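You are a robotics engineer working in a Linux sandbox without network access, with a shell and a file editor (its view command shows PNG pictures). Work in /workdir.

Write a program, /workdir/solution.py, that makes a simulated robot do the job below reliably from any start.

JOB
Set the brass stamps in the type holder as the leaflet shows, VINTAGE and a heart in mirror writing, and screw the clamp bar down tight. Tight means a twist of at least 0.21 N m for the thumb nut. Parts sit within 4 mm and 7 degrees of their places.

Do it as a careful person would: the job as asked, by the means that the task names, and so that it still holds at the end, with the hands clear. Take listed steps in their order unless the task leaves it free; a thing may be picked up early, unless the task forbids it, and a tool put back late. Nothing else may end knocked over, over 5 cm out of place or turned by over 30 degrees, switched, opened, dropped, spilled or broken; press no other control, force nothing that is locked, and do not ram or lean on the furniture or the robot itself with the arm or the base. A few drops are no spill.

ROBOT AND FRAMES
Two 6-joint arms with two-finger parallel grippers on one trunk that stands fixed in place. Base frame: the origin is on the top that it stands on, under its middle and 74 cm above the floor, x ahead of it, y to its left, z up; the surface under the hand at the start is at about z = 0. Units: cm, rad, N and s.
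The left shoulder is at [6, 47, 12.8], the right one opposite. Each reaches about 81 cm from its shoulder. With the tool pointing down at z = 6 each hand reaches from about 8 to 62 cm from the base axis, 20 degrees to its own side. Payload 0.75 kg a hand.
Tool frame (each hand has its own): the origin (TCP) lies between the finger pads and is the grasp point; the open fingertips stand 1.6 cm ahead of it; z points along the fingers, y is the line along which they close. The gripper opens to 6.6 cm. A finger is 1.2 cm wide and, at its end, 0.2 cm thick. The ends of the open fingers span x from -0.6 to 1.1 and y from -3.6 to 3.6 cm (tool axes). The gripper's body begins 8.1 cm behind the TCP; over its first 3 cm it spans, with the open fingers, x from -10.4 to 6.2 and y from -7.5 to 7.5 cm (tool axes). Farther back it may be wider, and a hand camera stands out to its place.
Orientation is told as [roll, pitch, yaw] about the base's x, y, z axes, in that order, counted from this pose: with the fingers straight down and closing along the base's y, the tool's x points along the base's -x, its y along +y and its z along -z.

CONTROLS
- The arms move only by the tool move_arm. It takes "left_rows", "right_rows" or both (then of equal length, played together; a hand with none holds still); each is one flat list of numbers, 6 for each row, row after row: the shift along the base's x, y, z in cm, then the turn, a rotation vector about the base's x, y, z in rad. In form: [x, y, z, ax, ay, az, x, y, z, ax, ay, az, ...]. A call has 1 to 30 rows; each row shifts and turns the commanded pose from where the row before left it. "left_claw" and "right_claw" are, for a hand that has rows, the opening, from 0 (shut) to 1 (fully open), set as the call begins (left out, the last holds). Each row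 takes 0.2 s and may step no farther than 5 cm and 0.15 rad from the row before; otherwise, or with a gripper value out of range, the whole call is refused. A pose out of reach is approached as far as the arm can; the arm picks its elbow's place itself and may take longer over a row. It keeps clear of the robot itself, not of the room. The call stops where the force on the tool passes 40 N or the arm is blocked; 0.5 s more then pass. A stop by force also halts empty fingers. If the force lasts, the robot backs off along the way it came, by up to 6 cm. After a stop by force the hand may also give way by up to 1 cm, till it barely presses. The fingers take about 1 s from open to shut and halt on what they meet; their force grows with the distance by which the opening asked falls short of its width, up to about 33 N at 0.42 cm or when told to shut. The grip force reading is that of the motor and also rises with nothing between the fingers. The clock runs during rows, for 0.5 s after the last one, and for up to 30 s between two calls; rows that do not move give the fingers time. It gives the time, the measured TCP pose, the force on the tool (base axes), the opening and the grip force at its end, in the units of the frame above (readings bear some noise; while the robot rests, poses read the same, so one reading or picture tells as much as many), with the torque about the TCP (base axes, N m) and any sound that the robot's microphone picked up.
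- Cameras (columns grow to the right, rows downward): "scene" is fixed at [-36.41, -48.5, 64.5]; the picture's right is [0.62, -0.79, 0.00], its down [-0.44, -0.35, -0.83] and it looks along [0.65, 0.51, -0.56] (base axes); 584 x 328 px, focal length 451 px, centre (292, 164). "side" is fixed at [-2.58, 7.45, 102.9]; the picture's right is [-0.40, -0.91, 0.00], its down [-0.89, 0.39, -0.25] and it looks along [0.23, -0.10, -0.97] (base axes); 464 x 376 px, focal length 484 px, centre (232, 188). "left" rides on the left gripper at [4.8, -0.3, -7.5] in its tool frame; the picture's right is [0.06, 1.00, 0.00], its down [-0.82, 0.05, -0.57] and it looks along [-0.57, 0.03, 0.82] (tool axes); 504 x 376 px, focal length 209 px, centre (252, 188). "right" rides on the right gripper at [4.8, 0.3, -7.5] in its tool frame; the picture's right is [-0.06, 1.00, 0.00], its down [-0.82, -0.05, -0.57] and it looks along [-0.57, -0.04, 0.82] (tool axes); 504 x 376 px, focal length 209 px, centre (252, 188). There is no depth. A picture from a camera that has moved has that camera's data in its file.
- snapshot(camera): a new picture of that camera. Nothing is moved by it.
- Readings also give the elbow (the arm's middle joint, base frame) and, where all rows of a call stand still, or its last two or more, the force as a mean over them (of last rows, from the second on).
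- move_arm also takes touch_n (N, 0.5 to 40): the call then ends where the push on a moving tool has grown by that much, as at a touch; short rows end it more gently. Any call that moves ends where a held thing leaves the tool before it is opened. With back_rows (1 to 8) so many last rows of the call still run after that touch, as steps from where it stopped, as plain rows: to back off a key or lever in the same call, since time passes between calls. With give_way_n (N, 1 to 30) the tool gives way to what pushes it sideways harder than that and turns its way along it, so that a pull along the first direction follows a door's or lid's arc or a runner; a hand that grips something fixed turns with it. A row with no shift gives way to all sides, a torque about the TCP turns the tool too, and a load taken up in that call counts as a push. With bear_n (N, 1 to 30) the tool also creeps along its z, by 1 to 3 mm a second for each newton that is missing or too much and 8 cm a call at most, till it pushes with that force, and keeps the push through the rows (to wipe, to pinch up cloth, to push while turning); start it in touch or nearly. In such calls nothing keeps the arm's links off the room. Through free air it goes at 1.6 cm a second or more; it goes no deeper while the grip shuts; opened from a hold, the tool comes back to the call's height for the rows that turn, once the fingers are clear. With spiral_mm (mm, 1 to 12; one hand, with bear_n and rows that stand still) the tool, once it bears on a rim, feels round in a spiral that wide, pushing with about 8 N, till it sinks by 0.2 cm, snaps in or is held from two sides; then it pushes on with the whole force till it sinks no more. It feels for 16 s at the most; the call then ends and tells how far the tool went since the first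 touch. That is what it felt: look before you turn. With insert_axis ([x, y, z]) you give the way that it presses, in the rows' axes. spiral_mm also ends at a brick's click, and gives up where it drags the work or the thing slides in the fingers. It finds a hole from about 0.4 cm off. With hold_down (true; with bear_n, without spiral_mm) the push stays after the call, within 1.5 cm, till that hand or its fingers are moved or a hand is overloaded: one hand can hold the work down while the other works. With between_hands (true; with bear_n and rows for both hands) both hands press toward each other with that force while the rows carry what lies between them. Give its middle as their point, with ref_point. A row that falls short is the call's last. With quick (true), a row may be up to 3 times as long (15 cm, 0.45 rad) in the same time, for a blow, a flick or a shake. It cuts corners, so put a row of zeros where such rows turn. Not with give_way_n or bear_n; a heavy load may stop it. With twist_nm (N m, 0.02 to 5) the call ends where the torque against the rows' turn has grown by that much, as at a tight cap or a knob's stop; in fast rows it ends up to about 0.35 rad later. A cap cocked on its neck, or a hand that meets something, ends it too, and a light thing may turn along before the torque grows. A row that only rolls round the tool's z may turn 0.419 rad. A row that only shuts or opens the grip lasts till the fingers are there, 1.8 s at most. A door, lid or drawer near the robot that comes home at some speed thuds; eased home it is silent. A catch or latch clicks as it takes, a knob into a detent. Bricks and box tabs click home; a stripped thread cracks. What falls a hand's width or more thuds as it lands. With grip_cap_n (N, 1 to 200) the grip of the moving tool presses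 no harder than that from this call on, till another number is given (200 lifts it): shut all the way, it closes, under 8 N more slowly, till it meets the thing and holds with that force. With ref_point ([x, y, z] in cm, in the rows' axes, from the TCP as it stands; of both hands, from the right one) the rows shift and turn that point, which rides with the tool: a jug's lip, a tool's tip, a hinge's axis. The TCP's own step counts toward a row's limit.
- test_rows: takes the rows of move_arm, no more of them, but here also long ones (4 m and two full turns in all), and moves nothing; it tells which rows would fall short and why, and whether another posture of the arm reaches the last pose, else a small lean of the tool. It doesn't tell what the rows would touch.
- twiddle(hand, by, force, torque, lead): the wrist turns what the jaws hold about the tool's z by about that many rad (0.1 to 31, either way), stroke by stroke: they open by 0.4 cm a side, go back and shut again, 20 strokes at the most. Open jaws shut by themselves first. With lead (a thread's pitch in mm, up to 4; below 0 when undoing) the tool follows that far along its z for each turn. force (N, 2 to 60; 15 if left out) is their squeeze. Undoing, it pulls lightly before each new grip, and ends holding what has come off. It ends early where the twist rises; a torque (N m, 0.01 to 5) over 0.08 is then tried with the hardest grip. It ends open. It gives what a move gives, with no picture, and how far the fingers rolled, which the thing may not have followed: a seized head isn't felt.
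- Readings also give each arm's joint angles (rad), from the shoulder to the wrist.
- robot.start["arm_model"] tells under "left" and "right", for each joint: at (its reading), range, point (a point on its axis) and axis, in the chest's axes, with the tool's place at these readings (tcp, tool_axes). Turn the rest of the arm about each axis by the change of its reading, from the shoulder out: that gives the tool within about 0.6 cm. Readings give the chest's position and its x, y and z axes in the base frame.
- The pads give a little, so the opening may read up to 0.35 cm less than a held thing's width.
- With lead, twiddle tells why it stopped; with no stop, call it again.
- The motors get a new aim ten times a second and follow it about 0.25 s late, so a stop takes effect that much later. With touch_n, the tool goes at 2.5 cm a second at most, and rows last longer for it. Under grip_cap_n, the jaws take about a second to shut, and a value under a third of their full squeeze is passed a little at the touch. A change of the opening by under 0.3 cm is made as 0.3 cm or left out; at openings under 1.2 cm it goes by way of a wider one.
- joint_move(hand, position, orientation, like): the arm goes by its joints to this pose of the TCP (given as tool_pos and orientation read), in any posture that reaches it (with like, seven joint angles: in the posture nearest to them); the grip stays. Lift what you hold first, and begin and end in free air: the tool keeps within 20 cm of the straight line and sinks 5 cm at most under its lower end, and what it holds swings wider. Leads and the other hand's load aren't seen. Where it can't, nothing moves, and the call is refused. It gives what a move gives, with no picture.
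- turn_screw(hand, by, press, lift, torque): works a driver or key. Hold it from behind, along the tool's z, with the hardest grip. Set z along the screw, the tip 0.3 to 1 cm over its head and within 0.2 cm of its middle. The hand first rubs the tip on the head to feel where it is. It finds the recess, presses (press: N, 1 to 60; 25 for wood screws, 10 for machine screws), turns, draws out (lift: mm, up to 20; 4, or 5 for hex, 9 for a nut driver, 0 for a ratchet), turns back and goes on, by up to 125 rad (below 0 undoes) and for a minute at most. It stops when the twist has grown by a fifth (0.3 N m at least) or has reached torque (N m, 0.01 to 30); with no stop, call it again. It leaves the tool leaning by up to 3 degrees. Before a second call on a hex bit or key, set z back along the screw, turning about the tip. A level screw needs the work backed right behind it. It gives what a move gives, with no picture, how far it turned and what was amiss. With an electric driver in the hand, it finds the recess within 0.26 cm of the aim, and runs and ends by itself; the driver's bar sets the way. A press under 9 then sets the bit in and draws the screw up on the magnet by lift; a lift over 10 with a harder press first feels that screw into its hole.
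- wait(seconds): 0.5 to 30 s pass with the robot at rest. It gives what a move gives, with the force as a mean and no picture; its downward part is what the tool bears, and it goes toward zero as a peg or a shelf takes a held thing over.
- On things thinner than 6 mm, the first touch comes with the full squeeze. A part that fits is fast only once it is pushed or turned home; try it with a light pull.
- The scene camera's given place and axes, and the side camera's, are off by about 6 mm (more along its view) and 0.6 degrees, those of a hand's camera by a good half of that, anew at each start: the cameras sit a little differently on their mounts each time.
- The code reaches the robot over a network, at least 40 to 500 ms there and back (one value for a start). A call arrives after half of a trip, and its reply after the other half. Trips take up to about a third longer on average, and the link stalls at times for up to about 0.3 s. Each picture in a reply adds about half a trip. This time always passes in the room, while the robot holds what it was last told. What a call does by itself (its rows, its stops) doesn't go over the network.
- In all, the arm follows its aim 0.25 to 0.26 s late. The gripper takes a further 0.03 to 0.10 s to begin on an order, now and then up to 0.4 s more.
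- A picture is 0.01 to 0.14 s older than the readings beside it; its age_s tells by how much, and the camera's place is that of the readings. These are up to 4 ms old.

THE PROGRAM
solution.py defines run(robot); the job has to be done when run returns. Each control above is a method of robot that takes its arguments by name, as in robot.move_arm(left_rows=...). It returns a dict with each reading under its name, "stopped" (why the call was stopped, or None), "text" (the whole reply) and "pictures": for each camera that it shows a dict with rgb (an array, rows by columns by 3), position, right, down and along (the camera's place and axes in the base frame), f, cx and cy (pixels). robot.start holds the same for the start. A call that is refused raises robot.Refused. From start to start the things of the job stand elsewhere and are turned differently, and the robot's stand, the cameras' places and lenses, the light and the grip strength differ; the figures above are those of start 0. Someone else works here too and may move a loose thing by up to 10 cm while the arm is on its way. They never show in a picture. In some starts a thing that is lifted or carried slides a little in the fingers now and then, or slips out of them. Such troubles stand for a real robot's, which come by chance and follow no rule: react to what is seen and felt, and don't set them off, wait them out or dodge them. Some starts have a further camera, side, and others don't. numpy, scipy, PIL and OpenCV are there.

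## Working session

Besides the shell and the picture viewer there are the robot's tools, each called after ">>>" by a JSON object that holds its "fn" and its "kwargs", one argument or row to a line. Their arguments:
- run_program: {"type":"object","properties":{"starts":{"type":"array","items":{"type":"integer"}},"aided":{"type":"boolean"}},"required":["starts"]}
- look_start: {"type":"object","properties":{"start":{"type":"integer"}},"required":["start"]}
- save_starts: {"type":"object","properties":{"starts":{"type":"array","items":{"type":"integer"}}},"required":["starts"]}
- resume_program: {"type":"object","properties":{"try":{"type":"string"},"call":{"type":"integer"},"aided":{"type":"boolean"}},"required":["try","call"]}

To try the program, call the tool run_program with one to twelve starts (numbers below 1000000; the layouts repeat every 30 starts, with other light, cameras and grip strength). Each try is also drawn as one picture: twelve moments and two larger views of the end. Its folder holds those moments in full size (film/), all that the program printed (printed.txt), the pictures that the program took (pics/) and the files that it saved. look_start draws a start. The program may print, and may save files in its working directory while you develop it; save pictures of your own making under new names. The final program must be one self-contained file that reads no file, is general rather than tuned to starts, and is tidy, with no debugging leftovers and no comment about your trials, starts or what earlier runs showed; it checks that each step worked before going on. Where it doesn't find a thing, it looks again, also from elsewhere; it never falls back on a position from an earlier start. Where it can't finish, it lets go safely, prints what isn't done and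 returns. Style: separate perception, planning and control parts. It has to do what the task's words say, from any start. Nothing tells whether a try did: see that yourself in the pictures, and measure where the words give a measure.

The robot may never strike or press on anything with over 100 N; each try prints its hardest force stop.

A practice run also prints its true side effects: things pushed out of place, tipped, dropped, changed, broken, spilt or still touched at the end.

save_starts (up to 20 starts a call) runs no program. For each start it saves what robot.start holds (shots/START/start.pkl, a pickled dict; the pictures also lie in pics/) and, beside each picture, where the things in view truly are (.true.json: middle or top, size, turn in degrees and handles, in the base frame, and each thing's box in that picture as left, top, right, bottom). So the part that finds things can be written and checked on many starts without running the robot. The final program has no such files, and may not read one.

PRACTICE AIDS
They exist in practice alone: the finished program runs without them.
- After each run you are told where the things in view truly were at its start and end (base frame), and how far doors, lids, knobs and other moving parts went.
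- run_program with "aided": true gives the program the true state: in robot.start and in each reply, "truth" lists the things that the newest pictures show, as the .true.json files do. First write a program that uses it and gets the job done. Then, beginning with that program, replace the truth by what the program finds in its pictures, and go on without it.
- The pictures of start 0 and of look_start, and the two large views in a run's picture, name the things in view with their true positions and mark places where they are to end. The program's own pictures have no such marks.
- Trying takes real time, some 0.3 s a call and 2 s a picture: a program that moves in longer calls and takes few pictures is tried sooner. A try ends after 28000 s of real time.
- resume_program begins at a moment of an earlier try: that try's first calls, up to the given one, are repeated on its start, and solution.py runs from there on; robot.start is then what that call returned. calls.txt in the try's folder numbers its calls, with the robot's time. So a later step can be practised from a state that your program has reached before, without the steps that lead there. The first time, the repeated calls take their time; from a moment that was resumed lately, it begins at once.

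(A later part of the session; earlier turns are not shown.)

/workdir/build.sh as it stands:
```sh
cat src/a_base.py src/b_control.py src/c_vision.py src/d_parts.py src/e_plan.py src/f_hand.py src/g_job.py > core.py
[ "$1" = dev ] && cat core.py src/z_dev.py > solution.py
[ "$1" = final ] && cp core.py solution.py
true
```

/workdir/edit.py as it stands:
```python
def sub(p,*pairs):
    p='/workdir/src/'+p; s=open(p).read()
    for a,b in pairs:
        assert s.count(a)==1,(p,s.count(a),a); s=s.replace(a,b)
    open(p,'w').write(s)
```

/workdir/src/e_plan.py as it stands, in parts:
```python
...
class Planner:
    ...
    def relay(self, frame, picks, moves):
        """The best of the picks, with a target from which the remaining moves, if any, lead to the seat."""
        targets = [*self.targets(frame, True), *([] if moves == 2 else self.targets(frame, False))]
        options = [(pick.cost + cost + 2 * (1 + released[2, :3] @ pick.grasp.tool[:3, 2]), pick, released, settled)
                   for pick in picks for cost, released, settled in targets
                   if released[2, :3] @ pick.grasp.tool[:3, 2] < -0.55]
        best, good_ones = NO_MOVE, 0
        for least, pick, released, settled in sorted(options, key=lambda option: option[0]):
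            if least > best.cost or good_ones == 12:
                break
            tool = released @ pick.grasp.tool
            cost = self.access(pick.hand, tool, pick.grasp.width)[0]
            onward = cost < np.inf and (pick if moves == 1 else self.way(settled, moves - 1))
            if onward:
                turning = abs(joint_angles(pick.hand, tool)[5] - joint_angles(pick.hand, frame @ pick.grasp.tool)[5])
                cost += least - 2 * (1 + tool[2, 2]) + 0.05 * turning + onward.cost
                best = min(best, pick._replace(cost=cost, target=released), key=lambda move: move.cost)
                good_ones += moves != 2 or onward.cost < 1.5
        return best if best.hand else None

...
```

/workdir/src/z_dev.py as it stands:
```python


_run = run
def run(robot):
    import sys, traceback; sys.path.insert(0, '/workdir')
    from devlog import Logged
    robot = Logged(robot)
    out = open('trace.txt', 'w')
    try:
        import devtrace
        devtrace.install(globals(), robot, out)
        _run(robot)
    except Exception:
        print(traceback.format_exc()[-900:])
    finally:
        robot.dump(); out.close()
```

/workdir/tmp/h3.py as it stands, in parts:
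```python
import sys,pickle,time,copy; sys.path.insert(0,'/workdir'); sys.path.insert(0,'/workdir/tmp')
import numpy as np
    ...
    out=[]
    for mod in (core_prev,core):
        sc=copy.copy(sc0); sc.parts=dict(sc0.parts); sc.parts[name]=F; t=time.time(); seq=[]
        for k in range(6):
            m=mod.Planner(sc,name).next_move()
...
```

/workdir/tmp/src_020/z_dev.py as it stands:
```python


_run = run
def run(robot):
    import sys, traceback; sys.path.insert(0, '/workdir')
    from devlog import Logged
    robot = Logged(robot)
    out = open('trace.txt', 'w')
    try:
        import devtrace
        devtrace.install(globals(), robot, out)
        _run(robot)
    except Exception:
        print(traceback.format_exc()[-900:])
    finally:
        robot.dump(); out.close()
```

```bash
cd /workdir && kill -- -$(cat /tmp/bash_jobs.1000/8b16e94cb85b/pid); ./py - <<'E'
import sys; sys.path.insert(0,'/workdir')
from edit import sub
sub('e_plan.py',("good_ones == 12:","good_ones == (12 if moves < 3 else 4):"))
E
sh build.sh; sed -i 's/for mod in (core_prev,core)/for mod in (core,)/; s/for k in range(6)/for k in range(4)/' tmp/h3.py; for k in 1 4; do timeout 560 ./py tmp/h3.py $k > tmp/h3_$k.txt 2>&1 & done; wait; cat tmp/h3_[14].txt
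```

```text
bar [0. 1. 0.] [ 39.4 -24.9   1.1] r4.2 r4.2 r4.2 r4.2 2s
heart [1. 0. 0.] [32.5 22.9  0. ] l2.5 l1.4 r0.0 2s
bar [0. 1. 0.] [27.4 17.7  1.1] l4.2 r4.1 r4.1 r4.2 2s
nut [1. 0. 0.] [ 37.2 -13.8   1.1] r2.2 r0.2 1s
nut [0. 0. 1.] [ 32.2 -20.8   1.1] r0.2 0s
heart [-0. -0. -1.] [30.6 -1.   1.1] l2.9 r1.5 r0.1 96s
nut [-0. -0. -1.] [36.4  2.9  1.1] r4.6 l2.2 r0.2 119s
nut [0. 0. 1.] [39.6  1.1  1.1] l1.6 r0.2 1s
nut [-0. -0. -1.] [33.6 33.3  0. ] l4.8 r2.2 r0.2 165s
bar [0. 1. 0.] [31.9 21.1  1.1] l4.2 r4.2 r4.2 r4.2 2s
nut [-0. -0. -1.] [34.1 28.2  0. ] l4.7 r2.3 r0.2 180s
nut [1. 0. 0.] [37.3 33.9  0. ] l2.2 r0.2 1s
nut [-0. -0. -1.] [ 39.1 -22.6   1.1] r4.9 l4.8 r2.2 r0.2 140s
heart [0. 1. 0.] [39.3 11.6  1.1] l1.5 r0.0 0s
bar [0. 1. 0.] [33.4  0.   1.1] l4.4 r4.1 r4.2 r4.2 2s
nut [1. 0. 0.] [29.9  1.5  1.1] r2.2 r0.2 2s
```

```bash
cd /workdir && cat src/c_vision.py
```

```text
# ----------------------------------------------------------------------------------------------
# Perception: pictures and edge models
# ----------------------------------------------------------------------------------------------

LIGHT = np.array([1.0, 1.0, 1.0]) / 3
WARM = np.array([1.0, 0.0, -1.0])
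FINGERTIP = np.array([0.27, 0.0, 1.5])
# Corners of one finger (x, y outward from its pad, z) in the tool frame.
FINGER_END = np.array([[0.85, 0, 1.6], [-0.3, 0, 1.6], [0.85, 0.25, 1.6], [-0.3, 0.25, 1.6], [1.9, 2.6, -3.5],
                       [-2.6, 0.6, -5.2], [-2.6, 2.6, -5.5]])
FINGER_ROOT = np.array([[1.9, 2.6, -3.5], [2.5, 0.8, -4.3], [2.5, 2.6, -4.3], [2.4, 2.6, -5.4], [-2.6, 0.6, -5.2],
                        [-2.6, 2.6, -5.5], [1.5, 2.6, -7], [-2, 0.7, -7.5], [1.5, 0.7, -7]])


def both_fingers(points, width):
    return [points * [1, sign, 1] + [0, sign * width / 2, 0] for sign in (-1, 1)]


class View:
    """One picture of a hand camera. `camera` is its pose in the frame in which things are sought."""

    def __init__(self, picture, hand, q, width):
        self.hand, self.q, self.width = hand, q, width
        self.focal = picture['f']
        self.centre = np.array([picture['cx'], picture['cy']]) - 0.5
        self.rgb = cv2.GaussianBlur(picture['rgb'].astype(np.float32), (0, 0), 0.6)
        self.glare = self.rgb[..., 0] > 248
        self.free = np.zeros(self.rgb.shape[:2], np.uint8)
        self.free[2:-2, 2:-2] = 1
        self.camera = self.tool = np.eye(4)

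    def blank(self, image, corners, margin):
        """Zero the part of an image that shows the solid with these corners."""
        if np.mean((corners - self.camera[:3, 3]) @ self.camera[:3, 2]) > 1:
            hull = cv2.convexHull(self.project(corners).round().astype(np.int32))
            cv2.fillConvexPoly(image, hull, 0)
            cv2.polylines(image, [hull], True, 0, 2 * margin + 1)

    def mask_fingers(self, mount):
        self.camera = mount
        for corners in both_fingers(FINGER_END, self.width) + both_fingers(FINGER_ROOT, self.width):
            self.blank(self.free, corners, 2)

    def project(self, points):
        local = (points - self.camera[:3, 3]) @ self.camera[:3, :3]
        return self.focal * local[..., :2] / np.maximum(local[..., 2:], 0.3) + self.centre

    def at(self, pixels):
        """Colours at a 2-D array of pixels, and which of them show the room rather than the fingers."""
        pixels = pixels.astype(np.float32)
        return (cv2.remap(self.rgb, pixels, None, cv2.INTER_LINEAR, borderMode=cv2.BORDER_REPLICATE),
                cv2.remap(self.free, pixels, None, cv2.INTER_NEAREST) > 0)


def line(start, end, high, channel, spacing, facing=Z, hidden=0 * Z):
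    """Samples on an edge; the colour channel is higher on the side that `high` points to.

    The edge shows when the face with the normal `facing` does, and that with the normal `hidden` does not.
    """
    start, end = np.array(start, float), np.array(end, float)
    count = max(1, round(np.linalg.norm(end - start) / spacing))
    return [np.r_[start + (end - start) * (k + 0.5) / count, unit(end - start), high, channel, facing, hidden]
            for k in range(count)]


class Edges:
    """Sample points on the edges of a thing, in its own frame. Boxes (low, high corner) can hide them."""

    def __init__(self, lines, boxes=()):
        columns = np.split(np.vstack(lines), 6, axis=1)
        self.points, self.along, self.high, self.channel, self.facing, self.hidden = columns
        self.boxes = [np.array(box, float) for box in boxes]

    def visible(self, eye):
        rays = eye - self.points + 1e-9
        towards = unit(rays)
        seen = ((towards * self.facing).sum(1) > 0.05) & ((towards * self.hidden).sum(1) <= 0.05)
        for low, high in self.boxes:
            one, other = (low + 0.02 - self.points) / rays, (high - 0.02 - self.points) / rays
            seen &= np.maximum(one, other).min(1) < np.maximum(np.minimum(one, other).max(1), 0)
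        return seen


def match_edges(view, edges, frame, radius):
    """Look for each visible edge sample within radius pixels of where the frame puts it.

    Returns the samples' places, how their pixels move across the edge per cm, the offsets found
    (pixels) and the number of samples that should have been seen.
    """
    eye, axes = view.camera[:3, 3], view.camera[:3, :3]
    points = apply(frame, edges.points)
    pixels = view.project(points)
    keep = edges.visible(apply(inverse(frame), eye)) & view.at(pixels[None])[1][0] & ((points - eye) @ axes[:, 2] > 1)
    if not keep.any():
        return points[keep], points[keep], np.zeros(0), 0
    points, pixels = points[keep], pixels[keep]
    normal = np.cross(points - eye, edges.along[keep] @ frame[:3, :3].T)
    normal *= np.where((normal * (edges.high[keep] @ frame[:3, :3].T)).sum(1) < 0, -1, 1)[:, None]
    normal /= np.linalg.norm(normal @ axes[:, :2], axis=1)[:, None] + 1e-9
    slope = normal * view.focal / ((points - eye) @ axes[:, 2])[:, None]

    step, reach = max(0.5, radius / 12), (1 if radius < 6 else 2)
    count = round(radius / step) + reach + 1
    offsets = np.arange(-count, count + 1) * step
    colours, free = view.at(pixels[:, None] + offsets[:, None] * (normal @ axes[:, :2])[:, None])
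    change = colours[:, 2 * reach:] - colours[:, :-2 * reach]
    channel = edges.channel[keep]
    rise = np.where(channel.any(1)[:, None], np.einsum('nkc,nc->nk', change, channel), np.linalg.norm(change, axis=2))
    offsets = offsets[reach:-reach]
    peak = (rise[:, 1:-1] >= rise[:, :-2]) & (rise[:, 1:-1] >= rise[:, 2:]) & free[:, reach + 1:-reach - 1]
    score = np.where(peak, rise[:, 1:-1], 0) / (1 + (offsets[1:-1] / radius) ** 2)
    best, rows = score.argmax(1) + 1, np.arange(len(points))
    left, top, right = rise[rows, best - 1], rise[rows, best], rise[rows, best + 1]
    offset = offsets[best] + step * 0.5 * (left - right) / np.minimum(left - 2 * top + right, -1e-6)
    found = score.max(1) > 2.5
    return points[found], slope[found], offset[found], len(points)


def twist_rows(points, slope, pivot):
    """How the samples' pixels move when the thing is shifted and turned about the pivot."""
    return np.hstack([slope, np.cross(points - pivot, slope)])


def edge_weights(offset, radius):
    spread = max(radius / 3, 0.7)
    return 1 / (spread ** 2 + offset ** 2)


def finger_edges(width):
    lines = []
    for sign, ends in zip((-1, 1), both_fingers(np.array(
            [[0.828, 0.194, 1.561], [1.583, 1.812, -2.2], [-0.192, 0.015, 1.331], [-2.215, 0.575, -4.141],
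             [0.622, -0.002, 1.516], [-0.081, -0.009, 1.497]]), width)):
        lines += [line(ends[0], ends[1], X, LIGHT, 0.3, -Z), line(ends[2], ends[3], -sign * Y, LIGHT, 0.3, -Z),
                  line(ends[4], ends[5], -sign * Y, LIGHT, 0.25, -Z)]
    return Edges(lines)


def find_mount(hand, views):
    """Pose of a hand's camera in the tool frame, from pictures of its fingers at several openings."""
    tilt, roll = math.radians(35), rot(-0.0596 * SIDE[hand] * Z)
    axes = np.array([Y, [-math.cos(tilt), 0, -math.sin(tilt)], [-math.sin(tilt), 0, math.cos(tilt)]]).T
    built = pose(roll @ [4.8, 0, -7.5], roll @ axes)
    prior, twist = np.diag(1 / np.array([0.28, 0.28, 0.4, 0.005, 0.005, 0.005]) ** 2), np.zeros(6)
    models = [finger_edges(view.width) for view in views]
    for radius in (30, 30, 30, 20, 20, 20, 10, 10, 5, 5, 3, 3, 2, 2):
        matrix, vector = prior.copy(), -prior @ twist
        for view, edges in zip(views, models):
            view.camera = twisted(built, twist, built[:3, 3])
            points, slope, offset, _ = match_edges(view, edges, np.eye(4), radius)
            rows = -twist_rows(points, slope, view.camera[:3, 3])
            weighted = rows.T * edge_weights(offset, radius)
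            matrix, vector = matrix + weighted @ rows, vector + weighted @ offset
        twist = twist + np.linalg.solve(matrix, vector)
    return twisted(built, twist, built[:3, 3])


# ----------------------------------------------------------------------------------------------
# Perception: board, holder and the arms' true poses
# ----------------------------------------------------------------------------------------------

# The board's frame lies on the mat, x along its length. The holder's frame lies on the mat under
# its middle, x toward the stop and y toward the top of the letters.
MAT_LEVEL = 1.12
BOARD_HALF, MAT_HALF = np.array([31.0, 14.0]), np.array([30.4, 13.4])
PLATE_ENDS, PLATE_HALF, PLATE_FOOT, PLATE_TOP = (-7.97, 16.39), 3.185, 0.1, 1.35
RAIL_START, RAIL_INNER, RAIL_OUTER, RAIL_TOP = -1.66, 1.28, 2.0, 2.3
STOP_FACE, STOP_END = 15.01, 16.24
HOLDER_BOXES = [((PLATE_ENDS[0], -PLATE_HALF, 0), (PLATE_ENDS[1], PLATE_HALF, PLATE_TOP)),
                ((RAIL_START, RAIL_INNER, 0), (PLATE_ENDS[1], RAIL_OUTER, RAIL_TOP)),
                ((RAIL_START, -RAIL_OUTER, 0), (PLATE_ENDS[1], -RAIL_INNER, RAIL_TOP)),
                ((STOP_FACE, -RAIL_OUTER, 0), (PLATE_ENDS[1], RAIL_OUTER, RAIL_TOP)),
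                ((-16.4, -1.1, 0.2), (PLATE_ENDS[0], 1.1, 2.4))]


def mat_edges(channel):
    a, b = MAT_HALF
    return Edges([line((-a, s * b, 0), (a, s * b, 0), s * Y, channel, 1.0) for s in (-1, 1)]
                 + [line((s * a, -b, 0), (s * a, b, 0), s * X, channel, 1.0) for s in (-1, 1)])


def holder_edges(with_rails):
    (rear, front), lines = PLATE_ENDS, []
    for s in (-1, 1):
        for x, y, outward in ((rear, 0.8, -X), (front, RAIL_OUTER, X)):
            lines += [((x, s * PLATE_HALF, PLATE_TOP), (x, s * y, PLATE_TOP), -outward, LIGHT, 0.4, Z, outward),
                      ((x, s * PLATE_HALF, PLATE_FOOT), (x, s * y, PLATE_FOOT), -outward, LIGHT, 0.4, outward)]
        lines += [((rear, s * PLATE_HALF, PLATE_TOP), (front, s * PLATE_HALF, PLATE_TOP), -s * Y, LIGHT, 0.6),
                  ((STOP_END, 0, RAIL_TOP), (STOP_END, s * RAIL_OUTER, RAIL_TOP), -X, LIGHT, 0.5, Z, X)]
        if with_rails:
            inner, outer = (s * RAIL_INNER, RAIL_TOP), (s * RAIL_OUTER, RAIL_TOP)
            lines += [((RAIL_START, *inner), (STOP_FACE, *inner), s * Y, LIGHT, 0.7),
                      ((RAIL_START, *outer), (STOP_END, *outer), -s * Y, LIGHT, 0.7),
                      ((RAIL_START, *inner), (RAIL_START, *outer), X, LIGHT, 0.3),
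                      ((STOP_FACE, 0, RAIL_TOP), (STOP_FACE, *inner), X, LIGHT, 0.4)]
    return Edges([line(*entry) for entry in lines], HOLDER_BOXES)


COARSE_EDGES = {'board': mat_edges(LIGHT), 'holder': holder_edges(False)}
FINE_EDGES = {'board': mat_edges(WARM), 'holder': holder_edges(True)}


def grid_of(xs, ys, level):
    xs, ys = np.meshgrid(xs, ys, indexing='ij')
    return np.dstack([xs, ys, np.full_like(xs, level)])


def blend(views, places, falloff=4):
    """What the pictures show at a 2-D array of places, the nearer pictures counting more; nan where unseen."""
    total, weight = 0, 0
    for view in views:
        colours, free = view.at(view.project(places))
        share = (free / np.linalg.norm(places - view.camera[:3, 3], axis=2) ** falloff)[..., None]
        total, weight = total + colours * share, weight + share
    with np.errstate(invalid='ignore'):
        return total / weight


def top_view(views, level):
    """The pictures blended into one map of the table. Returns the cells' places and their colours."""
    places = grid_of(np.arange(4, 58, 0.5), np.arange(-52, 52, 0.5), level)
    return places, blend(views, places)


def best_placement(places, features, regions, yaws):
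    """Slide and turn a pattern over feature maps. regions(x, y) gives (high, low) areas for each map."""
    cell = places[1, 0, 0] - places[0, 0, 0]
    xs, ys = np.meshgrid(*[np.arange(-34, 34.01, cell)] * 2, indexing='ij')
    maps = [np.nan_to_num(feature - np.nanmedian(feature)).astype(np.float32) for feature in features]
    results = []
    for yaw in yaws:
        areas = regions(xs * math.cos(yaw) + ys * math.sin(yaw), ys * math.cos(yaw) - xs * math.sin(yaw))
        score = sum(cv2.filter2D(feature, -1, high / high.sum() - low / low.sum(), borderType=cv2.BORDER_CONSTANT)
                    for feature, (high, low) in zip(maps, areas))
        results.append((score.max(), *places[np.unravel_index(score.argmax(), score.shape)][:2], yaw))
    return np.array(max(results)[1:])


def find_board(places, colours, band):
    """The mat lies across the front of the robot, and a band inside its edge is darker than one outside."""
    def regions(x, y):
        outside = np.maximum(np.abs(x) - MAT_HALF[0], np.abs(y) - MAT_HALF[1])
        return [((outside > 0) & (outside < band), (outside < 0) & (outside > -band))]
    light = colours @ LIGHT
    light = np.clip(light / np.nanmedian(light), 0.55, 1.0)
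    return best_placement(places, [light], regions, np.radians(np.arange(-120, -59, 2)))


def find_holder(places, colours, channel):
    """The holder is a plate with a red handle at one end. It stands out in blue when empty, and in green when full."""
    def regions(x, y):
        plate = np.maximum(np.abs(x - np.mean(PLATE_ENDS)) - np.ptp(PLATE_ENDS) / 2, np.abs(y) - PLATE_HALF)
        handle = np.maximum(np.abs(x + 13.3) - 3.1, np.abs(y) - 1.0)
        return [(plate < 0, (plate > 0) & (plate < 1.5)), (handle < 0, (handle > 0.5) & (handle < 2))]
    logs = np.log(colours + 10)
    features = [logs[..., channel], logs[..., 0] - logs[..., 1]]
    return best_placement(places, features, regions, np.radians(np.arange(0, 360, 3)))


class Registration:
    """Joint estimate of the board, the holder and what each arm's readings miss.

    For an arm the unknowns are six joint offsets and a turn of its camera about the fingertips;
    for the board and the holder x, y and yaw. Each picture also gets a small pose error of its own.
    """
    SLOTS = {'left': slice(0, 9), 'right': slice(9, 18), 'board': slice(18, 21), 'holder': slice(21, 24)}
    ARM_SPREAD = [0.03, 0.02, 0.02, 0.06, 0.05, 0.06, 0.008, 0.008, 0.008]
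    PICTURE_SPREAD = np.array([0.06, 0.06, 0.06, 0.003, 0.003, 0.003])

    def __init__(self):
        self.mounts = {}
        self.x = np.zeros(24)
        information = np.diag(np.array(self.ARM_SPREAD * 2 + [3, 3, 0.1] * 2) ** -2.0)
        for hand, side in SIDE.items():
            # The readings are off by degrees in direction, but only by millimetres in place.
            tool, axes, joints = arm_frames(hand, joint_angles(hand, tool_pose((30, 15 * side, 10))))
            rows = np.zeros((3, 24))
            rows[:, self.SLOTS[hand]][:, :6] = np.cross(axes, tool[:3, 3] - joints).T
            information += rows.T @ rows / 0.5 ** 2
        self.covariance = np.linalg.inv(information)

    def offsets(self, hand):
        return self.x[self.SLOTS[hand]][:6]

    def frame(self, name):
        x, y, yaw = self.x[self.SLOTS[name]]
        return flat_pose(x, y, MAT_LEVEL, yaw)

    def restarted(self, views, board, holder):
        """A new estimate from pictures of the whole table, given a rough x, y and yaw of board and holder."""
        result = copy.deepcopy(self)
        result.x[18:] = *board, *holder
        result.covariance[18:, 18:] += np.diag([3, 3, 0.1] * 2) ** 2
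        result.absorb(views, (24, 24, 16, 16, 10, 10, 6, 6, 4, 3, 2, 2))
        return result

    def loosen(self, hand, spread):
        """Allow for the arm's errors having changed a little, and the holder having shifted by about this much."""
        self.covariance[self.SLOTS[hand], self.SLOTS[hand]] += np.eye(9) * 0.0004 ** 2
        self.covariance[self.SLOTS['holder'], self.SLOTS['holder']] += np.diag([spread, spread, spread / 12]) ** 2

    def place(self, view, error=np.zeros(6)):
        """Set the poses of the view's tool and camera. Returns how the camera moves with the arm's unknowns."""
        values = self.x[self.SLOTS[view.hand]]
        tool, axes, joints = arm_frames(view.hand, view.q + values[:6])
        pivot = apply(tool, FINGERTIP)
        view.tool = twisted(tool, error, pivot)
        view.camera = view.tool @ twisted(self.mounts[view.hand], np.r_[0, 0, 0, values[6:]], FINGERTIP)
        return np.block([[np.cross(axes, pivot - joints).T, np.zeros((3, 3))], [axes.T, tool[:3, :3]]])

    def equations(self, view, error, radius):
        """Normal equations of one picture in the 24 unknowns and its own error."""
        by_arm = self.place(view, error)
        matrix = np.diag(np.r_[np.zeros(24), self.PICTURE_SPREAD ** -2.0])
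        vector = np.r_[np.zeros(24), -error / self.PICTURE_SPREAD ** 2]
        view.support = {}
        for name, edges in (FINE_EDGES if radius < 5 else COARSE_EDGES).items():
            frame = self.frame(name)
            points, slope, offset, expected = match_edges(view, edges, frame, radius)
            view.support[name] = (int(np.sum(np.abs(offset) < 1)), expected)
            rows = np.zeros((len(offset), 30))
            rows[:, 24:] = -twist_rows(points, slope, apply(view.tool, FINGERTIP))
            rows[:, self.SLOTS[view.hand]] = rows[:, 24:] @ by_arm
            rows[:, self.SLOTS[name]] = twist_rows(points, slope, frame[:3, 3])[:, [0, 1, 5]]
            weighted = rows.T * edge_weights(offset, radius) / 3
            matrix, vector = matrix + weighted @ rows, vector + weighted @ offset
        return matrix, vector

    def absorb(self, views, radii):
        """Refine the estimate with new pictures, searching for edges within each radius in turn."""
        start, prior = self.x.copy(), np.linalg.inv(self.covariance)
        errors = [np.zeros(6) for _ in views]
        for radius in radii:
            total, pull, own = prior.copy(), prior @ (start - self.x), []
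            for view, error in zip(views, errors):
                matrix, vector = self.equations(view, error, radius)
                own.append(np.linalg.solve(matrix[24:, 24:], np.c_[matrix[24:, :24], vector[24:]]))
                total += matrix[:24, :24] - matrix[:24, 24:] @ own[-1][:, :24]
                pull += vector[:24] - matrix[:24, 24:] @ own[-1][:, 24]
            step = np.linalg.solve(total, pull)
            self.x += step
            errors = [error + terms[:, 24] - terms[:, :24] @ step for error, terms in zip(errors, own)]
        self.covariance = np.linalg.inv(total)
        for view, error in zip(views, errors):
            self.place(view, error)


def support_of(name, views):
    """The share of the board's or the holder's edges that were found in registered pictures."""
    found, expected = np.sum([view.support[name] for view in views], axis=0)
    return found / max(expected, 1)
```

```bash
cd /workdir && sed -n 1,372p src/d_parts.py
```

```text
# ----------------------------------------------------------------------------------------------
# Perception: the loose parts
# ----------------------------------------------------------------------------------------------

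# A part's frame lies in its middle. A stamp's letter faces +z, its top toward +y; the bar's nose is at +x.
STAMP_WIDTHS = {'V': 2.0, 'I': 1.2, 'N': 1.8, 'T': 1.7, 'A': 2.2, 'G': 2.3, 'E': 1.6, 'heart': 2.5, 'L': 1.4, 'H': 2.6}
HALF = {name: np.array([width / 2, 1.1, 1.15]) for name, width in STAMP_WIDTHS.items()}
HALF.update(bar=np.array([3.55, 1.1, 0.5]), nut=np.array([1.5, 1.5, 0.6]))
LETTER_LEVEL, RELIEF, CHAMFER, BAR_HOLE = 1.05, 0.2, 0.15, -1.5
BRASS, BLUE, PALE = np.array([[0.25, 0, -0.475], [-0.325, 0, 0.25], [0, 1, -0.7]])
GLYPH_CELL, LETTER_CELL = 0.02, 0.08
# Half the width of each mirrored letter, and the middle lines of its strokes.
STROKES = {
    'V': (0.88, [[(-0.8, 1), (0, -0.68), (0.8, 1)]]),
    'I': (0.51, [[(-1, 0.68), (1, 0.68)], [(-1, -0.68), (1, -0.68)], [(0, -1), (0, 1)]]),
    'N': (0.84, [[(-0.67, 1), (-0.67, -1)], [(0.67, 1), (0.67, -1)], [(-0.75, -0.75), (0.75, 0.75)]]),
    'T': (0.76, [[(-1, 0.68), (1, 0.68)], [(0, -1), (0, 0.68)]]),
    'A': (1.0, [[(-0.88, -1), (0, 0.68), (0.88, -1)], [(-0.5, -0.31), (0.5, -0.31)]]),
    'G': (1.07, [[(0.91 * math.cos(t), 0.68 * math.sin(t)) for t in np.linspace(2.35, -3.04, 24)],
                 [(-1, -0.07), (-0.12, -0.07)]]),
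    'E': (0.69, [[(-1, 0.68), (1, 0.68)], [(-1, -0.68), (1, -0.68)], [(0.53, -1), (0.53, 1)], [(-0.4, 0), (0.5, 0)]]),
    'L': (0.62, [[(-1, -0.68), (1, -0.68)], [(0.45, -1), (0.45, 1)]]),
    'H': (1.25, [[(-1.08, 1), (-1.08, -1)], [(1.08, 1), (1.08, -1)], [(-1, 0), (1, 0)]])}


def centred_steps(half, cell):
    return np.arange(-round(half / cell), round(half / cell) + 1) * cell


def draw_glyph(name):
    """The raised shape on a stamp's face as an image, indexed by x and y."""
    places = grid_of(centred_steps(1.6, GLYPH_CELL), centred_steps(1.6, GLYPH_CELL), 0.0)
    image = np.zeros(places.shape[:2], np.uint8)

    def pixels(points):
        return ((np.array(points)[:, ::-1] + 1.6) / GLYPH_CELL).round().astype(np.int32)

    if name == 'heart':
        t = np.linspace(0, 2 * math.pi, 80)
        heights = 0.15 + 0.78 * np.cos(t) - 0.3 * np.cos(2 * t) - 0.12 * np.cos(3 * t) - 0.06 * np.cos(4 * t)
        return cv2.fillPoly(image, [pixels(np.c_[0.97 * np.sin(t) ** 3, heights])], 1)
    half_width, strokes = STROKES[name]
    cv2.polylines(image, [pixels(stroke) for stroke in strokes], False, 1, 15)
    return image * (np.abs(places[..., :2]) < (half_width, 0.84)).all(2)


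def glyph_lines(glyph, sharp):
    """The outline of a raised shape: half way up its wall, or only the sharp upper rim where the wall is hidden."""
    lines = []
    for contour in cv2.findContours(glyph, cv2.RETR_LIST, cv2.CHAIN_APPROX_NONE)[0]:
        corners = cv2.approxPolyDP(contour, 1.2, True)[:, 0, ::-1] * GLYPH_CELL - 1.6
        corners = np.c_[corners, np.full(len(corners), LETTER_LEVEL + sharp * RELIEF / 2)]
        for start, end in zip(corners, np.roll(corners, 1, axis=0)):
            if np.linalg.norm(end - start) > 0.12:
                inward = unit(np.cross(end - start, Z))
                lines.append(line(start, end, inward, PALE, 0.15, Z, sharp * (-inward - 0.1 * Z)))
    return lines


def solid_lines(sections, channel):
    """The outline of a convex solid, given by level sections (anticlockwise corners, height) from the bottom up."""
    corners = np.array([np.c_[section, np.full(len(section), height)] for section, height in sections])
    following = np.roll(corners, -1, axis=1)
    walls = unit(np.cross((following - corners)[:-1], np.diff(corners, axis=0)))
    faces = np.concatenate([0 * walls[:1] - Z, walls, 0 * walls[:1] + Z])
    edges = [(corners, following, faces[:-1], faces[1:]), (corners[:-1], corners[1:], walls, np.roll(walls, 1, axis=1))]
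    return [line(start, end, -one - other, channel, 0.25, *order) for arrays in edges
            for start, end, one, other in zip(*[array.reshape(-1, 3) for array in arrays])
            for order in ((one, other), (other, one))]


def ring(radius, count=24):
    angles = np.arange(count) * 2 * math.pi / count
    return radius * np.c_[np.cos(angles), np.sin(angles)]


def hole_lines(centre, radius, channel):
    rim = np.c_[ring(radius, 16), np.zeros(16)]
    return [line(centre + start, centre + end, start + end, channel, 1)
            for start, end in zip(rim, np.roll(rim, 1, axis=0))]


def rectangle(half):
    return half[:2] * np.array([(1, 1), (-1, 1), (-1, -1), (1, -1)])


SOFT_GLYPHS = {name: cv2.GaussianBlur(draw_glyph(name).astype(np.float32), (0, 0), 4) for name in STAMP_WIDTHS}


def letter_template(name, sight=Z):
    """Places on a stamp's face, and how much of the raised shape and its walls is seen at each from a direction."""
    places = grid_of(*[centred_steps(half - 0.02, LETTER_CELL) for half in HALF[name][:2]], LETTER_LEVEL)
    sweep = np.linspace(-0.4, 0.4, 3)[:, None, None, None] * RELIEF * sight[:2] / max(sight[2], 0.25)
    index = ((places[..., :2] + sweep + 1.6) / GLYPH_CELL).round().astype(int).clip(0, len(SOFT_GLYPHS[name]) - 1)
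    return places, SOFT_GLYPHS[name][index[..., 0], index[..., 1]].max(0)


TEMPLATES = {name: letter_template(name)[1] for name in STAMP_WIDTHS}


def outline_lines(name):
    if name == 'bar':
        return (solid_lines([(rectangle(HALF[name]), z) for z in (-0.5, 0.5)], BLUE)
                + hole_lines(np.array([BAR_HOLE, 0, 0.5]), 0.47, BLUE))
    if name == 'nut':
        return solid_lines([(ring(1.485), z) for z in (-0.6, 0.6)], BRASS) + hole_lines(0.6 * Z, 0.43, LIGHT)
    body, foot = rectangle(HALF[name]), rectangle(HALF[name] - CHAMFER)
    return solid_lines([(foot, -1.15), (body, CHAMFER - 1.15), (body, 1.15 - RELIEF)], BRASS)


def face_lines(name):
    """What a stamp's face shows from close by: the letter's rim, and the border between the dark face and the sides."""
    corners = np.c_[rectangle(HALF[name]), np.full(4, 1.15 - RELIEF)]
    following = np.roll(corners, -1, axis=0)
    border = [line(start, end, side - Z, LIGHT, 0.12, side, -Z)
              for start, end, side in zip(corners, following, unit(np.cross(following - corners, Z)))]
    return glyph_lines(draw_glyph(name), True) + border


LETTER_EDGES = {name: Edges(glyph_lines(draw_glyph(name), False)) for name in STAMP_WIDTHS}
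OUTLINES = {name: Edges(outline_lines(name)) for name in HALF}
HELD_EDGES = {name: Edges(outline_lines(name) + (face_lines(name) if name in STAMP_WIDTHS else [])) for name in HALF}


def views_of(views, point, most=6):
    """The nearest pictures that show the point."""
    around = point + 0.6 * np.array([[X, -X, Y, -Y]])
    showing = [view for view in views if (point - view.camera[:3, 3]) @ view.camera[:3, 2] > 3
               and view.at(view.project(around))[1].sum() >= 3]
    return sorted(showing, key=lambda view: np.linalg.norm(point - view.camera[:3, 3]))[:most]


def fit_edges(edges, start, views, reaches, spread):
    """Move a thing from the pose `start` until its edges lie on those in the pictures.

    Edges are sought within each of the reaches (cm) in turn; spread tells how far each coordinate of the
    pose may be off. Returns the pose and the share of its edges that the pictures bear out.
    """
    prior, twist, frame = np.diag(np.asarray(spread, float) ** -2), np.zeros(6), start
    for reach in reaches:
        matrix, vector, close, expected = prior.copy(), -prior @ twist, 0.0, 0
        for view in views:
            radius = max(2.0, reach * view.focal / np.linalg.norm(frame[:3, 3] - view.camera[:3, 3]))
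            points, slope, offset, count = match_edges(view, edges, frame, radius)
            rows = twist_rows(points, slope, frame[:3, 3])
            weighted = rows.T * edge_weights(offset, radius)
            matrix, vector = matrix + weighted @ rows, vector + weighted @ offset
            close, expected = close + np.exp(-offset ** 2 / 2).sum(), expected + count
        twist = twist + np.linalg.solve(matrix, vector)
        frame = twisted(start, twist, start[:3, 3])
    return frame, close / max(expected, 12)


def sight_of(view, frame):
    """The direction from a stamp's face to the camera, in the stamp's axes."""
    return unit(apply(inverse(frame), view.camera[:3, 3]) - LETTER_LEVEL * Z)


def letter_match(name, frame, view):
    """For a stamp in about this pose: its letter's correlation with a picture, its contrast, and the share in sight."""
    frame = fit_edges(LETTER_EDGES[name], frame, [view], (0.2, 0.1, 0.1), (0.1, 0.1, 0.1, 0.001, 0.001, 0.02))[0]
    places, template = letter_template(name, sight_of(view, frame))
    colours, free = view.at(view.project(apply(frame, places)))
    raised, sunk = colours[free & (template > 0.8), 1], colours[free & (template < 0.3), 1]
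    if free.mean() <= 0.5 or not (len(raised) and len(sunk)):
        return 0.0, 0.0, 0.001
    light, dark = np.median(raised), np.percentile(sunk, 40)
    correlation = np.corrcoef(colours[free] @ PALE, template[free])[0, 1]
    return correlation, max(light - dark, 0) / (light + dark + 1), free.mean()


ON_FLAT = (1.0, 1.0, 0.01, 0.001, 0.001, 0.3)
ANY_POSE = (1.0, 1.0, 0.6, 0.3, 0.3, 0.3)


def fit_letter(name, start, views):
    """Refine a stamp's pose by its letter. Also returns how well the nearest pictures match that letter."""
    if not views:
        return start, 0.0
    frame = fit_edges(LETTER_EDGES[name], start, views, (0.3, 0.3, 0.2, 0.1, 0.1), ON_FLAT)[0]
    correlations, _, shares = np.transpose([letter_match(name, frame, view) for view in views[:4]])
    distances = [np.linalg.norm(view.camera[:3, 3] - frame[:3, 3]) for view in views[:4]]
    return frame, np.average(correlations, weights=(shares / distances) ** 6)


def spot_letters(views, centre, radius, level):
    """The best place of each letter among stamps that stand on the level: a list of (score, name, pose)."""
    steps = centred_steps(radius, LETTER_CELL)
    light = blend(views, grid_of(centre[0] + steps, centre[1] + steps, level + 1.15 + LETTER_LEVEL)) @ PALE
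    light = np.nan_to_num(light, nan=20).astype(np.float32)
    middle, best = (len(steps) - 1) / 2, {name: (-1.0, name, None) for name in STAMP_WIDTHS}
    for degrees in range(0, 360, 10):
        turned = cv2.warpAffine(light, cv2.getRotationMatrix2D((middle, middle), -degrees, 1), light.shape,
                                borderMode=cv2.BORDER_REFLECT)
        for name, template in TEMPLATES.items():
            scores = cv2.matchTemplate(turned, template, cv2.TM_CCOEFF_NORMED)
            if scores.max() > best[name][0]:
                cell = np.unravel_index(scores.argmax(), scores.shape) + (np.array(template.shape) - 1) / 2
                frame = flat_pose(*centre[:2], level + 1.15, math.radians(degrees))
                best[name] = (scores.max(), name, frame @ pose((*(cell - middle) * LETTER_CELL, 0)))
    return list(best.values())


def tilt_of(frame):
    return math.acos(min(1.0, max(-1.0, frame[2, 2])))


def height_of(name, frame):
    """Height of a part's middle above its lowest point."""
    up = np.abs(frame[2, :3])
    return 1.5 * math.hypot(*up[:2]) + 0.6 * up[2] if name == 'nut' else up @ HALF[name]


def righting(direction):
    """The least turn, as a rotation vector, that makes a direction point up."""
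    normal = np.cross(direction, Z)
    return unit(normal) * math.atan2(np.linalg.norm(normal), direction[2])


def upper_axis(frame):
    """That one of a frame's six axis directions which points up the most, in the frame itself."""
    index = np.abs(frame[2, :3]).argmax()
    return np.eye(3)[index] * np.sign(frame[2, index])


def touching(name, frame, level):
    """The pose raised or lowered until the part's lowest point is on a level."""
    return shifted(frame, (level + height_of(name, frame) - frame[2, 3]) * Z)


def resting(name, frame, level):
    """The pose laid flat on a level."""
    return touching(name, pose(frame[:3, 3], rot(righting(frame[:3, :3] @ upper_axis(frame))) @ frame[:3, :3]), level)


def fit_outline(name, starts, views, levels):
    """The best fit of a part's outline from several rough poses, laid flat on a level unless it clearly leans."""
    edges, loose = OUTLINES[name], ON_FLAT if name in STAMP_WIDTHS else ANY_POSE
    rough = sorted((fit_edges(edges, start, views[:4], (0.8, 0.8, 0.5, 0.3, 0.2, 0.1), loose) for start in starts),
                   key=lambda fit: -fit[1])
    free = max((fit_edges(edges, frame, views, (0.4, 0.3, 0.2, 0.1, 0.1), ANY_POSE) for frame, _ in rough[:3]),
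               key=lambda fit: fit[1])
    flat = max((fit_edges(edges, resting(name, frame, level), views, (0.3, 0.2, 0.1, 0.1), ON_FLAT)
                for level in levels for frame in (rough[0][0], free[0])), key=lambda fit: fit[1])
    return free if free[1] > flat[1] + 0.08 else flat


def corners_of(name, margin=0.0):
    return np.array(list(itertools.product((1, -1), repeat=3))) * (HALF[name] + margin)


def rim_pieces():
    """The corners of short pieces of the board's wooden rim."""
    inner, outer = rectangle(MAT_HALF), rectangle(BOARD_HALF)
    return [np.array([(*(corners[k - 1] + (corners[k] - corners[k - 1]) * part / 10), z) for corners in (inner, outer)
                      for part in (piece, piece + 1) for z in (-MAT_LEVEL, 0.1)])
            for k in range(4) for piece in range(10)]


def tinted(view, board, parts):
    """A copy of the view that tells how much each pixel has the colour of brass and of the bar.

    Glare, and the colour of wood on the board's rim, leave that open. Known parts have neither colour.
    """
    view, blueness = copy.copy(view), (view.rgb[..., 2] + 4) / (view.rgb[..., 0] + 4)
    off_rim = np.ones_like(view.free)
    for corners in rim_pieces():
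        view.blank(off_rim, apply(board, corners), 1)
    brass = np.minimum((0.8 - blueness) / 0.15, np.maximum(np.where(off_rim, 1, 0.35), (0.63 - blueness) / 0.1))
    tints = np.dstack([np.maximum(brass, 0.3 * view.glare), (blueness - 1.2) / 0.2])
    view.rgb = np.clip(tints, 0, 1).astype(np.float32)
    for name, frame in parts.items():
        view.blank(view.rgb, apply(frame, corners_of(name, 0.1)), 1)
    return view


BOX_TURNS = [turn for axes in itertools.permutations(np.eye(3)) for signs in itertools.product((1, -1), repeat=3)
             for turn in [np.array(axes) * signs] if np.linalg.det(turn) > 0]


def letter_evidence(name, frame, views):
    """From 0 to 1, how surely the pictures show a stamp's letter on its face; about a half if none shows that face."""
    facing = [view for view in views if sight_of(view, frame)[2] > 0.22]
    facing.sort(key=lambda view: -sight_of(view, frame)[2])
    if not facing:
        return 0.45 if frame[2, 2] < -0.7 else 0.5
    return np.interp(max(np.prod(letter_match(name, frame, view)[:2]) for view in facing[:2]), (0.15, 0.4), (0, 1))


def turn_to_letter(name, box, views):
    """Of the poses that fill about the same box, that which its outline and its letter bear out best, and a score."""
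    body, middle, fits = HALF[name] - RELIEF / 2 * Z, pose(-RELIEF / 2 * Z), []
    flat, level = np.abs(box[2, :3]).max() > math.cos(0.02), box[2, 3] - height_of(name, box)
    for turn in BOX_TURNS:
        if np.abs(np.abs(turn) @ body - body).max() < 0.22:
            start = box @ middle @ pose(rotation=turn) @ inverse(middle)
            frame, support = fit_edges(OUTLINES[name], touching(name, start, level) if flat else start, views[:5],
                                       (0.3, 0.2, 0.1, 0.1), ON_FLAT if flat else ANY_POSE)
            fits.append((frame, support + 0.6 * (letter_evidence(name, frame, views) - 0.5)))
    return max(fits, key=lambda fit: fit[1])


def turn_to_hole(frame, views):
    """The bar's pose with the upper face on top and the hole at the end where the pictures show it."""
    def hole_contrast(candidate):
        face = np.sign(candidate[:3, 2] @ (views[0].camera[:3, 3] - candidate[:3, 3])) * 0.5 * Z
        inner, outer = (blend(views, apply(candidate, np.c_[ring(radius), np.zeros(24)] + face + BAR_HOLE * X)[None])[0]
                        for radius in (0.25, 0.8))
        return np.nan_to_num(np.abs(inner - outer)).sum()

    if frame[2, 2] < 0:
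        frame = frame @ pose(rotation=rot(math.pi * X))
    return max(frame, frame @ pose(rotation=rot(math.pi * Z)), key=hole_contrast)


def is_upright(frame):
    return tilt_of(frame) < 0.9


# The leaflet's frame lies in the middle of its foot, z up along the sheet and x into it.
LEAFLET_HALF_WIDTH, LEAFLET_HEIGHT, LEAFLET_LEAN = 21.0, 29.5, 0.45
LEAFLET_EDGES = Edges(
    [line((0, y, 1), (0, y, LEAFLET_HEIGHT), Y, 0 * X, 1, -X) for y in (-LEAFLET_HALF_WIDTH, LEAFLET_HALF_WIDTH)]
    + [line((0, -LEAFLET_HALF_WIDTH, LEAFLET_HEIGHT), (0, LEAFLET_HALF_WIDTH, LEAFLET_HEIGHT), Z, 0 * X, 1, -X)])


def find_leaflet(board, views):
    """The leaflet stands behind the board. Returns its pose and how well the pictures bear it out."""
    ahead = [view for view in views if view.camera[0, 2] > 0.3]
    leaning = pose(rotation=rot(LEAFLET_LEAN * Y))
    starts = [board @ flat_pose(along, BOARD_HALF[1] + back, -MAT_LEVEL, math.pi / 2) @ leaning
              for back in (2, 6) for along in range(-12, 13, 3)]
    return max((fit_edges(LEAFLET_EDGES, start, ahead, (2, 2, 1.5, 1, 0.5, 0.3, 0.1), (2, 2, 0.01, 0.001, 0.001, 0.05))
                for start in starts), key=lambda fit: fit[1])


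def inside(frame, points, low, high):
    """Which points lie over the rectangle from low to high in the frame."""
    local = apply(inverse(frame), points)[..., :2]
    return np.all((local > low[:2]) & (local < high[:2]), axis=-1)


class Load:
    """A part between the fingers: its pose in the tool frame, followed in the hand camera's pictures."""
    SLIDING = (0.5, 0.02, 0.5, 0.02, 0.15, 0.02)

    def __init__(self, name, frame, grasp):
        # The closing fingers centre the part and turn it square to their pads.
        turn = rot(np.cross(frame[:3, :3] @ grasp.tool[:3, 1], Y))
        self.name, self.grasp, self.frame = name, grasp, pose(frame[:3, 3] * (1, 0, 1), turn @ frame[:3, :3])
        self.in_sight, self.touched_early = True, False

    def corners(self, margin=0.0):
        return apply(self.frame, corners_of(self.name, margin))

    def follow(self, view):
        """Take over how the part sits in a picture: wholly where it has slid, else by half. False if it is not seen."""
        def fit(start):
            return fit_edges(edges, start, [view], (0.3, 0.3, 0.2, 0.1, 0.1), self.SLIDING)

        edges = (HELD_EDGES if sight_of(view, self.frame)[2] > 0.45 else OUTLINES)[self.name]
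        seen, support = fit(self.frame)
        if support < 0.72:
            starts = [twisted(self.frame, np.array([x, 0, z, 0, pitch, 0]), FINGERTIP)
                      for x in (-0.4, 0, 0.4) for z in (0, 0.4) for pitch in (-0.2, 0, 0.2)]
            seen, support = max([(seen, support + 0.08)] + [fit(start) for start in starts], key=lambda entry: entry[1])
        slide = difference(self.frame, seen) * (1, 0, 1, 0, 1, 0)
        # A part slides out of the fingers; it comes farther into them only by tipping.
        if support > 0.5 and slide[2] > -0.3 - abs(slide[4]):
            slid = np.linalg.norm(slide[:3]) > 0.2 or abs(slide[4]) > 0.06
            self.frame = twisted(self.frame, slide if slid else slide / 2, self.frame[:3, 3])
        return support > 0.3
```

```bash
cd /workdir && sed -n 373,600p src/d_parts.py
```

```text
FLOOR = 1.38


class Scene:
    """What the pictures have shown of the work: poses in the base frame."""

    def __init__(self):
        self.registration = Registration()
        self.gains, self.leaflet = {}, None
        self.parts = {}
        self.guessed = set()  # stamps that were told by their shape alone
        self.last_seen = {}  # where parts have gone missing
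        self.unknown = []  # places where something lies that has no name yet

    @property
    def sought(self):
        return [name for name in HALF if name not in self.parts]

    @property
    def board(self):
        return self.registration.frame('board')

    @property
    def holder(self):
        return self.registration.frame('holder')

    def take_in(self, name, frame, guessed=False):
        """Note where a part is. Whatever had its name before needs another look."""
        if name in self.parts:
            self.unknown.append(self.parts[name][:3, 3])
        self.parts[name] = frame
        self.guessed = self.guessed | {name} if guessed else self.guessed - {name}

    def is_open(self, name):
        return name not in self.parts or name in self.guessed

    def forget(self, name):
        self.last_seen[name] = self.parts.pop(name)[:3, 3]

    def ground(self, points):
        """Height of the table, the board or the holder's plate under the points."""
        on_board = inside(self.board, points, -BOARD_HALF, BOARD_HALF)
        return np.where(inside(self.holder, points, *HOLDER_BOXES[0]), MAT_LEVEL + FLOOR, MAT_LEVEL * on_board)

    def levels_near(self, point, radius=2.5):
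        return np.unique(self.ground(point + np.c_[ring(radius, 8), np.zeros(8)]))

    def bears(self, name, frame):
        """Whether the ground is right under a part that is level, and nowhere higher."""
        bottom = frame[2, 3] - height_of(name, frame)
        return (np.abs(self.levels_near(frame[:3, 3], 0.3) - bottom).min() < 0.2
                and self.ground(apply(frame, corners_of(name, -0.3))).max() < bottom + 0.2)

    def carry_along(self, holder_before):
        """What lies on the holder has moved with it."""
        for name, frame in self.parts.items():
            if inside(holder_before, frame[:3, 3], *HOLDER_BOXES[0]):
                self.parts[name] = self.holder @ inverse(holder_before) @ frame

    def balance_colours(self, views, board):
        """Scale the colours of each camera so that the mat is the same grey in all its pictures."""
        mat = apply(board, grid_of(*[centred_steps(half - 2, 0.5) for half in MAT_HALF], 0.0).reshape(1, -1, 3))
        for hand in SIDE:
            own = [view for view in views if view.hand == hand]
            self.gains[hand] = (70 / np.nanmedian(blend(own, mat)[0], axis=0)).astype(np.float32)
            for view in own:
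                view.rgb *= self.gains[hand]

    def register(self, views):
        """Find the board, the holder and the leaflet in pictures from all over the table."""
        def support(rough):
            self.registration.restarted(views, *rough)
            return support_of('board', views) * support_of('holder', views)

        boards, before = [find_board(*top_view(views, MAT_LEVEL + 0.5), band) for band in (4, 2, 14)], self.holder
        if not self.gains:
            self.balance_colours(views, flat_pose(*boards[0][:2], MAT_LEVEL, boards[0][2]))
        holders = [find_holder(*top_view(views, MAT_LEVEL + PLATE_TOP), channel) for channel in (2, 1)]
        holders += [] if self.leaflet is None else [(*before[:2, 3], yaw_of(before))]
        registration = self.registration.restarted(views, *max(itertools.product(boards, holders), key=support))
        leaflet, leaflet_support = find_leaflet(registration.frame('board'), views)
        if min(leaflet_support, support_of('board', views), support_of('holder', views)) < 0.35:
            return False
        self.registration, self.leaflet = registration, leaflet
        self.carry_along(before)
        return True

    def masked(self, view, level):
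        """A copy of the view in which the known parts with their middles above a level are masked."""
        view = copy.copy(view)
        view.free = view.free.copy()
        for name, frame in self.parts.items():
            if frame[2, 3] > level:
                view.blank(view.free, apply(frame, corners_of(name)), 1)
        return view

    def track(self, view):
        """Refine the poses of the arm and the holder with one picture. False if the holder is not in its place."""
        registration, before, bare = self.registration, self.holder, self.masked(view, 0.0)
        saved = registration.x.copy(), registration.covariance.copy()
        registration.loosen(view.hand, 0.08)
        registration.absorb([bare], (8, 5, 3, 2, 2))
        view.support = bare.support
        if bare.support['holder'][1] > 25 and support_of('holder', [bare]) < 0.35:
            registration.x, registration.covariance = saved
            return False
        view.tool, view.camera = bare.tool, bare.camera
        self.carry_along(before)
        return True

    def confirm(self, name, views, strict=False):
        """Check that a part is about where it was, and refine its pose.

        Unless strict, a part in the hand's shadow passes with a poorer match if it has not moved.
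        """
        before = self.parts[name]
        views = views_of(views, before[:3, 3])
        if name in STAMP_WIDTHS and is_upright(before):
            frame, score = fit_letter(name, before, views)
            good, poor = 0.84, 0.6
            if score < good:
                fits = [fit_letter(name, before @ pose((*shift, 0)), views) for shift in ring(0.3, 8)]
                better = [fit for fit in fits if fit[1] > score + 0.05]
                frame, score = max(better, key=lambda fit: fit[1], default=(frame, score))
            if score > good:
                self.guessed = self.guessed - {name}
        else:
            views = [self.masked(view, before[2, 3] + 0.3) for view in views]
            frame, score = fit_edges(OUTLINES[name], before, views, (0.6, 0.4, 0.3, 0.2, 0.1, 0.1), ON_FLAT)
            good, poor = 0.4, 0.2
        found = score > (good if strict or np.linalg.norm((frame - before)[:3, 3]) > 0.3 else poor)
        if found:
            self.parts[name] = frame
        return found

    def blobs(self, views, near=None):
        """Patches in the colours of the parts that no known part accounts for: a list of (blue, places)."""
        places = grid_of(np.arange(3, 57, 0.25), np.arange(-50, 50, 0.25), 0.0)
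        places[..., 2] = self.ground(places) + 0.7
        free = ~inside(self.holder, places, (-17.5, -1.9), (PLATE_ENDS[0] - 1, 1.9))
        free &= ~inside(self.leaflet, places, (-1, -LEAFLET_HALF_WIDTH), (99, LEAFLET_HALF_WIDTH))
        if near is not None:
            free &= np.linalg.norm(places - near, axis=2) < 7
        votes, found = np.nan_to_num(blend((tinted(view, self.board, self.parts) for view in views), places, 2)), []
        for blue in (0, 1):
            mask = cv2.morphologyEx(np.uint8((votes[..., blue] > 0.52) & free), cv2.MORPH_OPEN, np.ones((4, 4)))
            count, labels = cv2.connectedComponents(mask)
            found += [(blue, places[labels == k]) for k in range(1, count) if np.sum(labels == k) > 20]
        return found

    def find_letters(self, places, views, least):
        """Take in the upright stamps in a patch whose letters match at least so well."""
        centre, candidates = places.mean(0), []
        radius = np.linalg.norm(places - centre, axis=1).max() + 1.2
        nearest = views_of(views, centre) or views
        for level in self.levels_near(centre):
            spotted = sorted(spot_letters(nearest, centre, radius, level), key=lambda entry: -entry[0])
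            candidates += [(name, *fit_letter(name, frame, views_of(views, frame[:3, 3])))
                           for score, name, frame in spotted[:4] if score > 0.65]
        taken = False
        for name, frame, score in sorted(candidates, key=lambda entry: -entry[2]):
            apart = all(np.linalg.norm((frame - other)[:2, 3]) > HALF[known].min() + 0.7 * HALF[name].min()
                        for known, other in self.parts.items())
            if score > (least if self.is_open(name) else 0.95) and apart and self.bears(name, frame):
                self.take_in(name, frame)
                taken = True
        return taken

    def fit_patch(self, name, places, views):
        """The pose of a part that fits a patch best, and a score for it."""
        centre = places.mean(0)
        views, levels = views_of(views, centre, 8), self.levels_near(centre)
        if not views:
            return None, 0.0
        if name == 'bar':
            along = np.linalg.svd(places[:, :2] - centre[:2], full_matrices=False)[2][0]
            turns = [rot(math.atan2(along[1], along[0]) * Z) @ rot(roll * X) for roll in (0, -0.5, 0.5, math.pi / 2)]
        elif name == 'nut':
            turns = [np.eye(3)] + [rot(yaw * Z) @ rot(tilt * X) for tilt in (0.5, 1.5)
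                                   for yaw in np.arange(6) * math.pi / 3]
        else:
            turns = [rot(yaw * Z) @ rot(axis * math.pi / 2) for axis in (0 * X, X, Y, 2 * X)
                     for yaw in np.arange(6) * math.pi / 6]
        starts = [touching(name, pose(centre, turn), level) for turn in turns for level in levels]
        if name == 'bar':
            starts = [start @ pose(shift * X) for start in starts for shift in (-1, 0, 1)]
        frame, score = fit_outline(name, starts, views, levels)
        if name == 'bar':
            return turn_to_hole(frame, views), score
        if name == 'nut':
            return frame if frame[2, 2] > 0 else frame @ pose(rotation=rot(math.pi * X)), score
        return turn_to_letter(name, frame, views)

    def identify(self, views, near=None, close=False):
        """Find the parts that are not yet known. From afar, only what is beyond doubt is taken in.

        What is left over is kept in `unknown`, to be looked at more closely or kept clear of.
        """
        if close:
            self.find_letters(near + np.c_[ring(2.0), np.zeros(24)], views, 0.9)
        while any([self.find_letters(places, views, 0.86 if close else 0.94)
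                   for blue, places in self.blobs(views, near) if not blue]):
            pass
        fits = [(name, *self.fit_patch(name, places, views)) for blue, places in self.blobs(views, near)
                for name in HALF if self.is_open(name) and (name == 'bar') == blue and (close or name == 'nut')]
        for name, frame, score in sorted(fits, key=lambda entry: -entry[2]):
            clear = score > 0.35 if close else score > 0.7 and tilt_of(frame) < 0.02
            if clear and all(np.linalg.norm((frame - other)[:3, 3]) > 1.0 for other in self.parts.values()):
                guessed = name in STAMP_WIDTHS and letter_evidence(name, frame, views_of(views, frame[:3, 3])) < 0.9
                if name not in self.parts or (name in self.guessed and not guessed):
                    self.take_in(name, frame, guessed)
        spots = [places.mean(0) for _, places in sorted(self.blobs(views, near), key=lambda blob: -len(blob[1]))]
        if near is not None:
            covered = [near] + spots + [frame[:3, 3] for frame in self.parts.values()]
            spots += [spot for spot in self.unknown if np.linalg.norm((covered - spot)[:, :2], axis=1).min() > 2]
        self.unknown = spots if self.sought else []

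    def recheck(self, views, near=None):
        """Forget the parts, of all or of those near a point, that the pictures no longer show in their places."""
        for name, frame in list(self.parts.items()):
            if (near is None or np.linalg.norm(frame[:3, 3] - near) < 4) and not self.confirm(name, views, strict=True):
                self.forget(name)
```

```bash
cd /workdir && sh build.sh dev && ./py -c "import solution" && awk 'length>120' core.py | wc -l
```

```text
0
```

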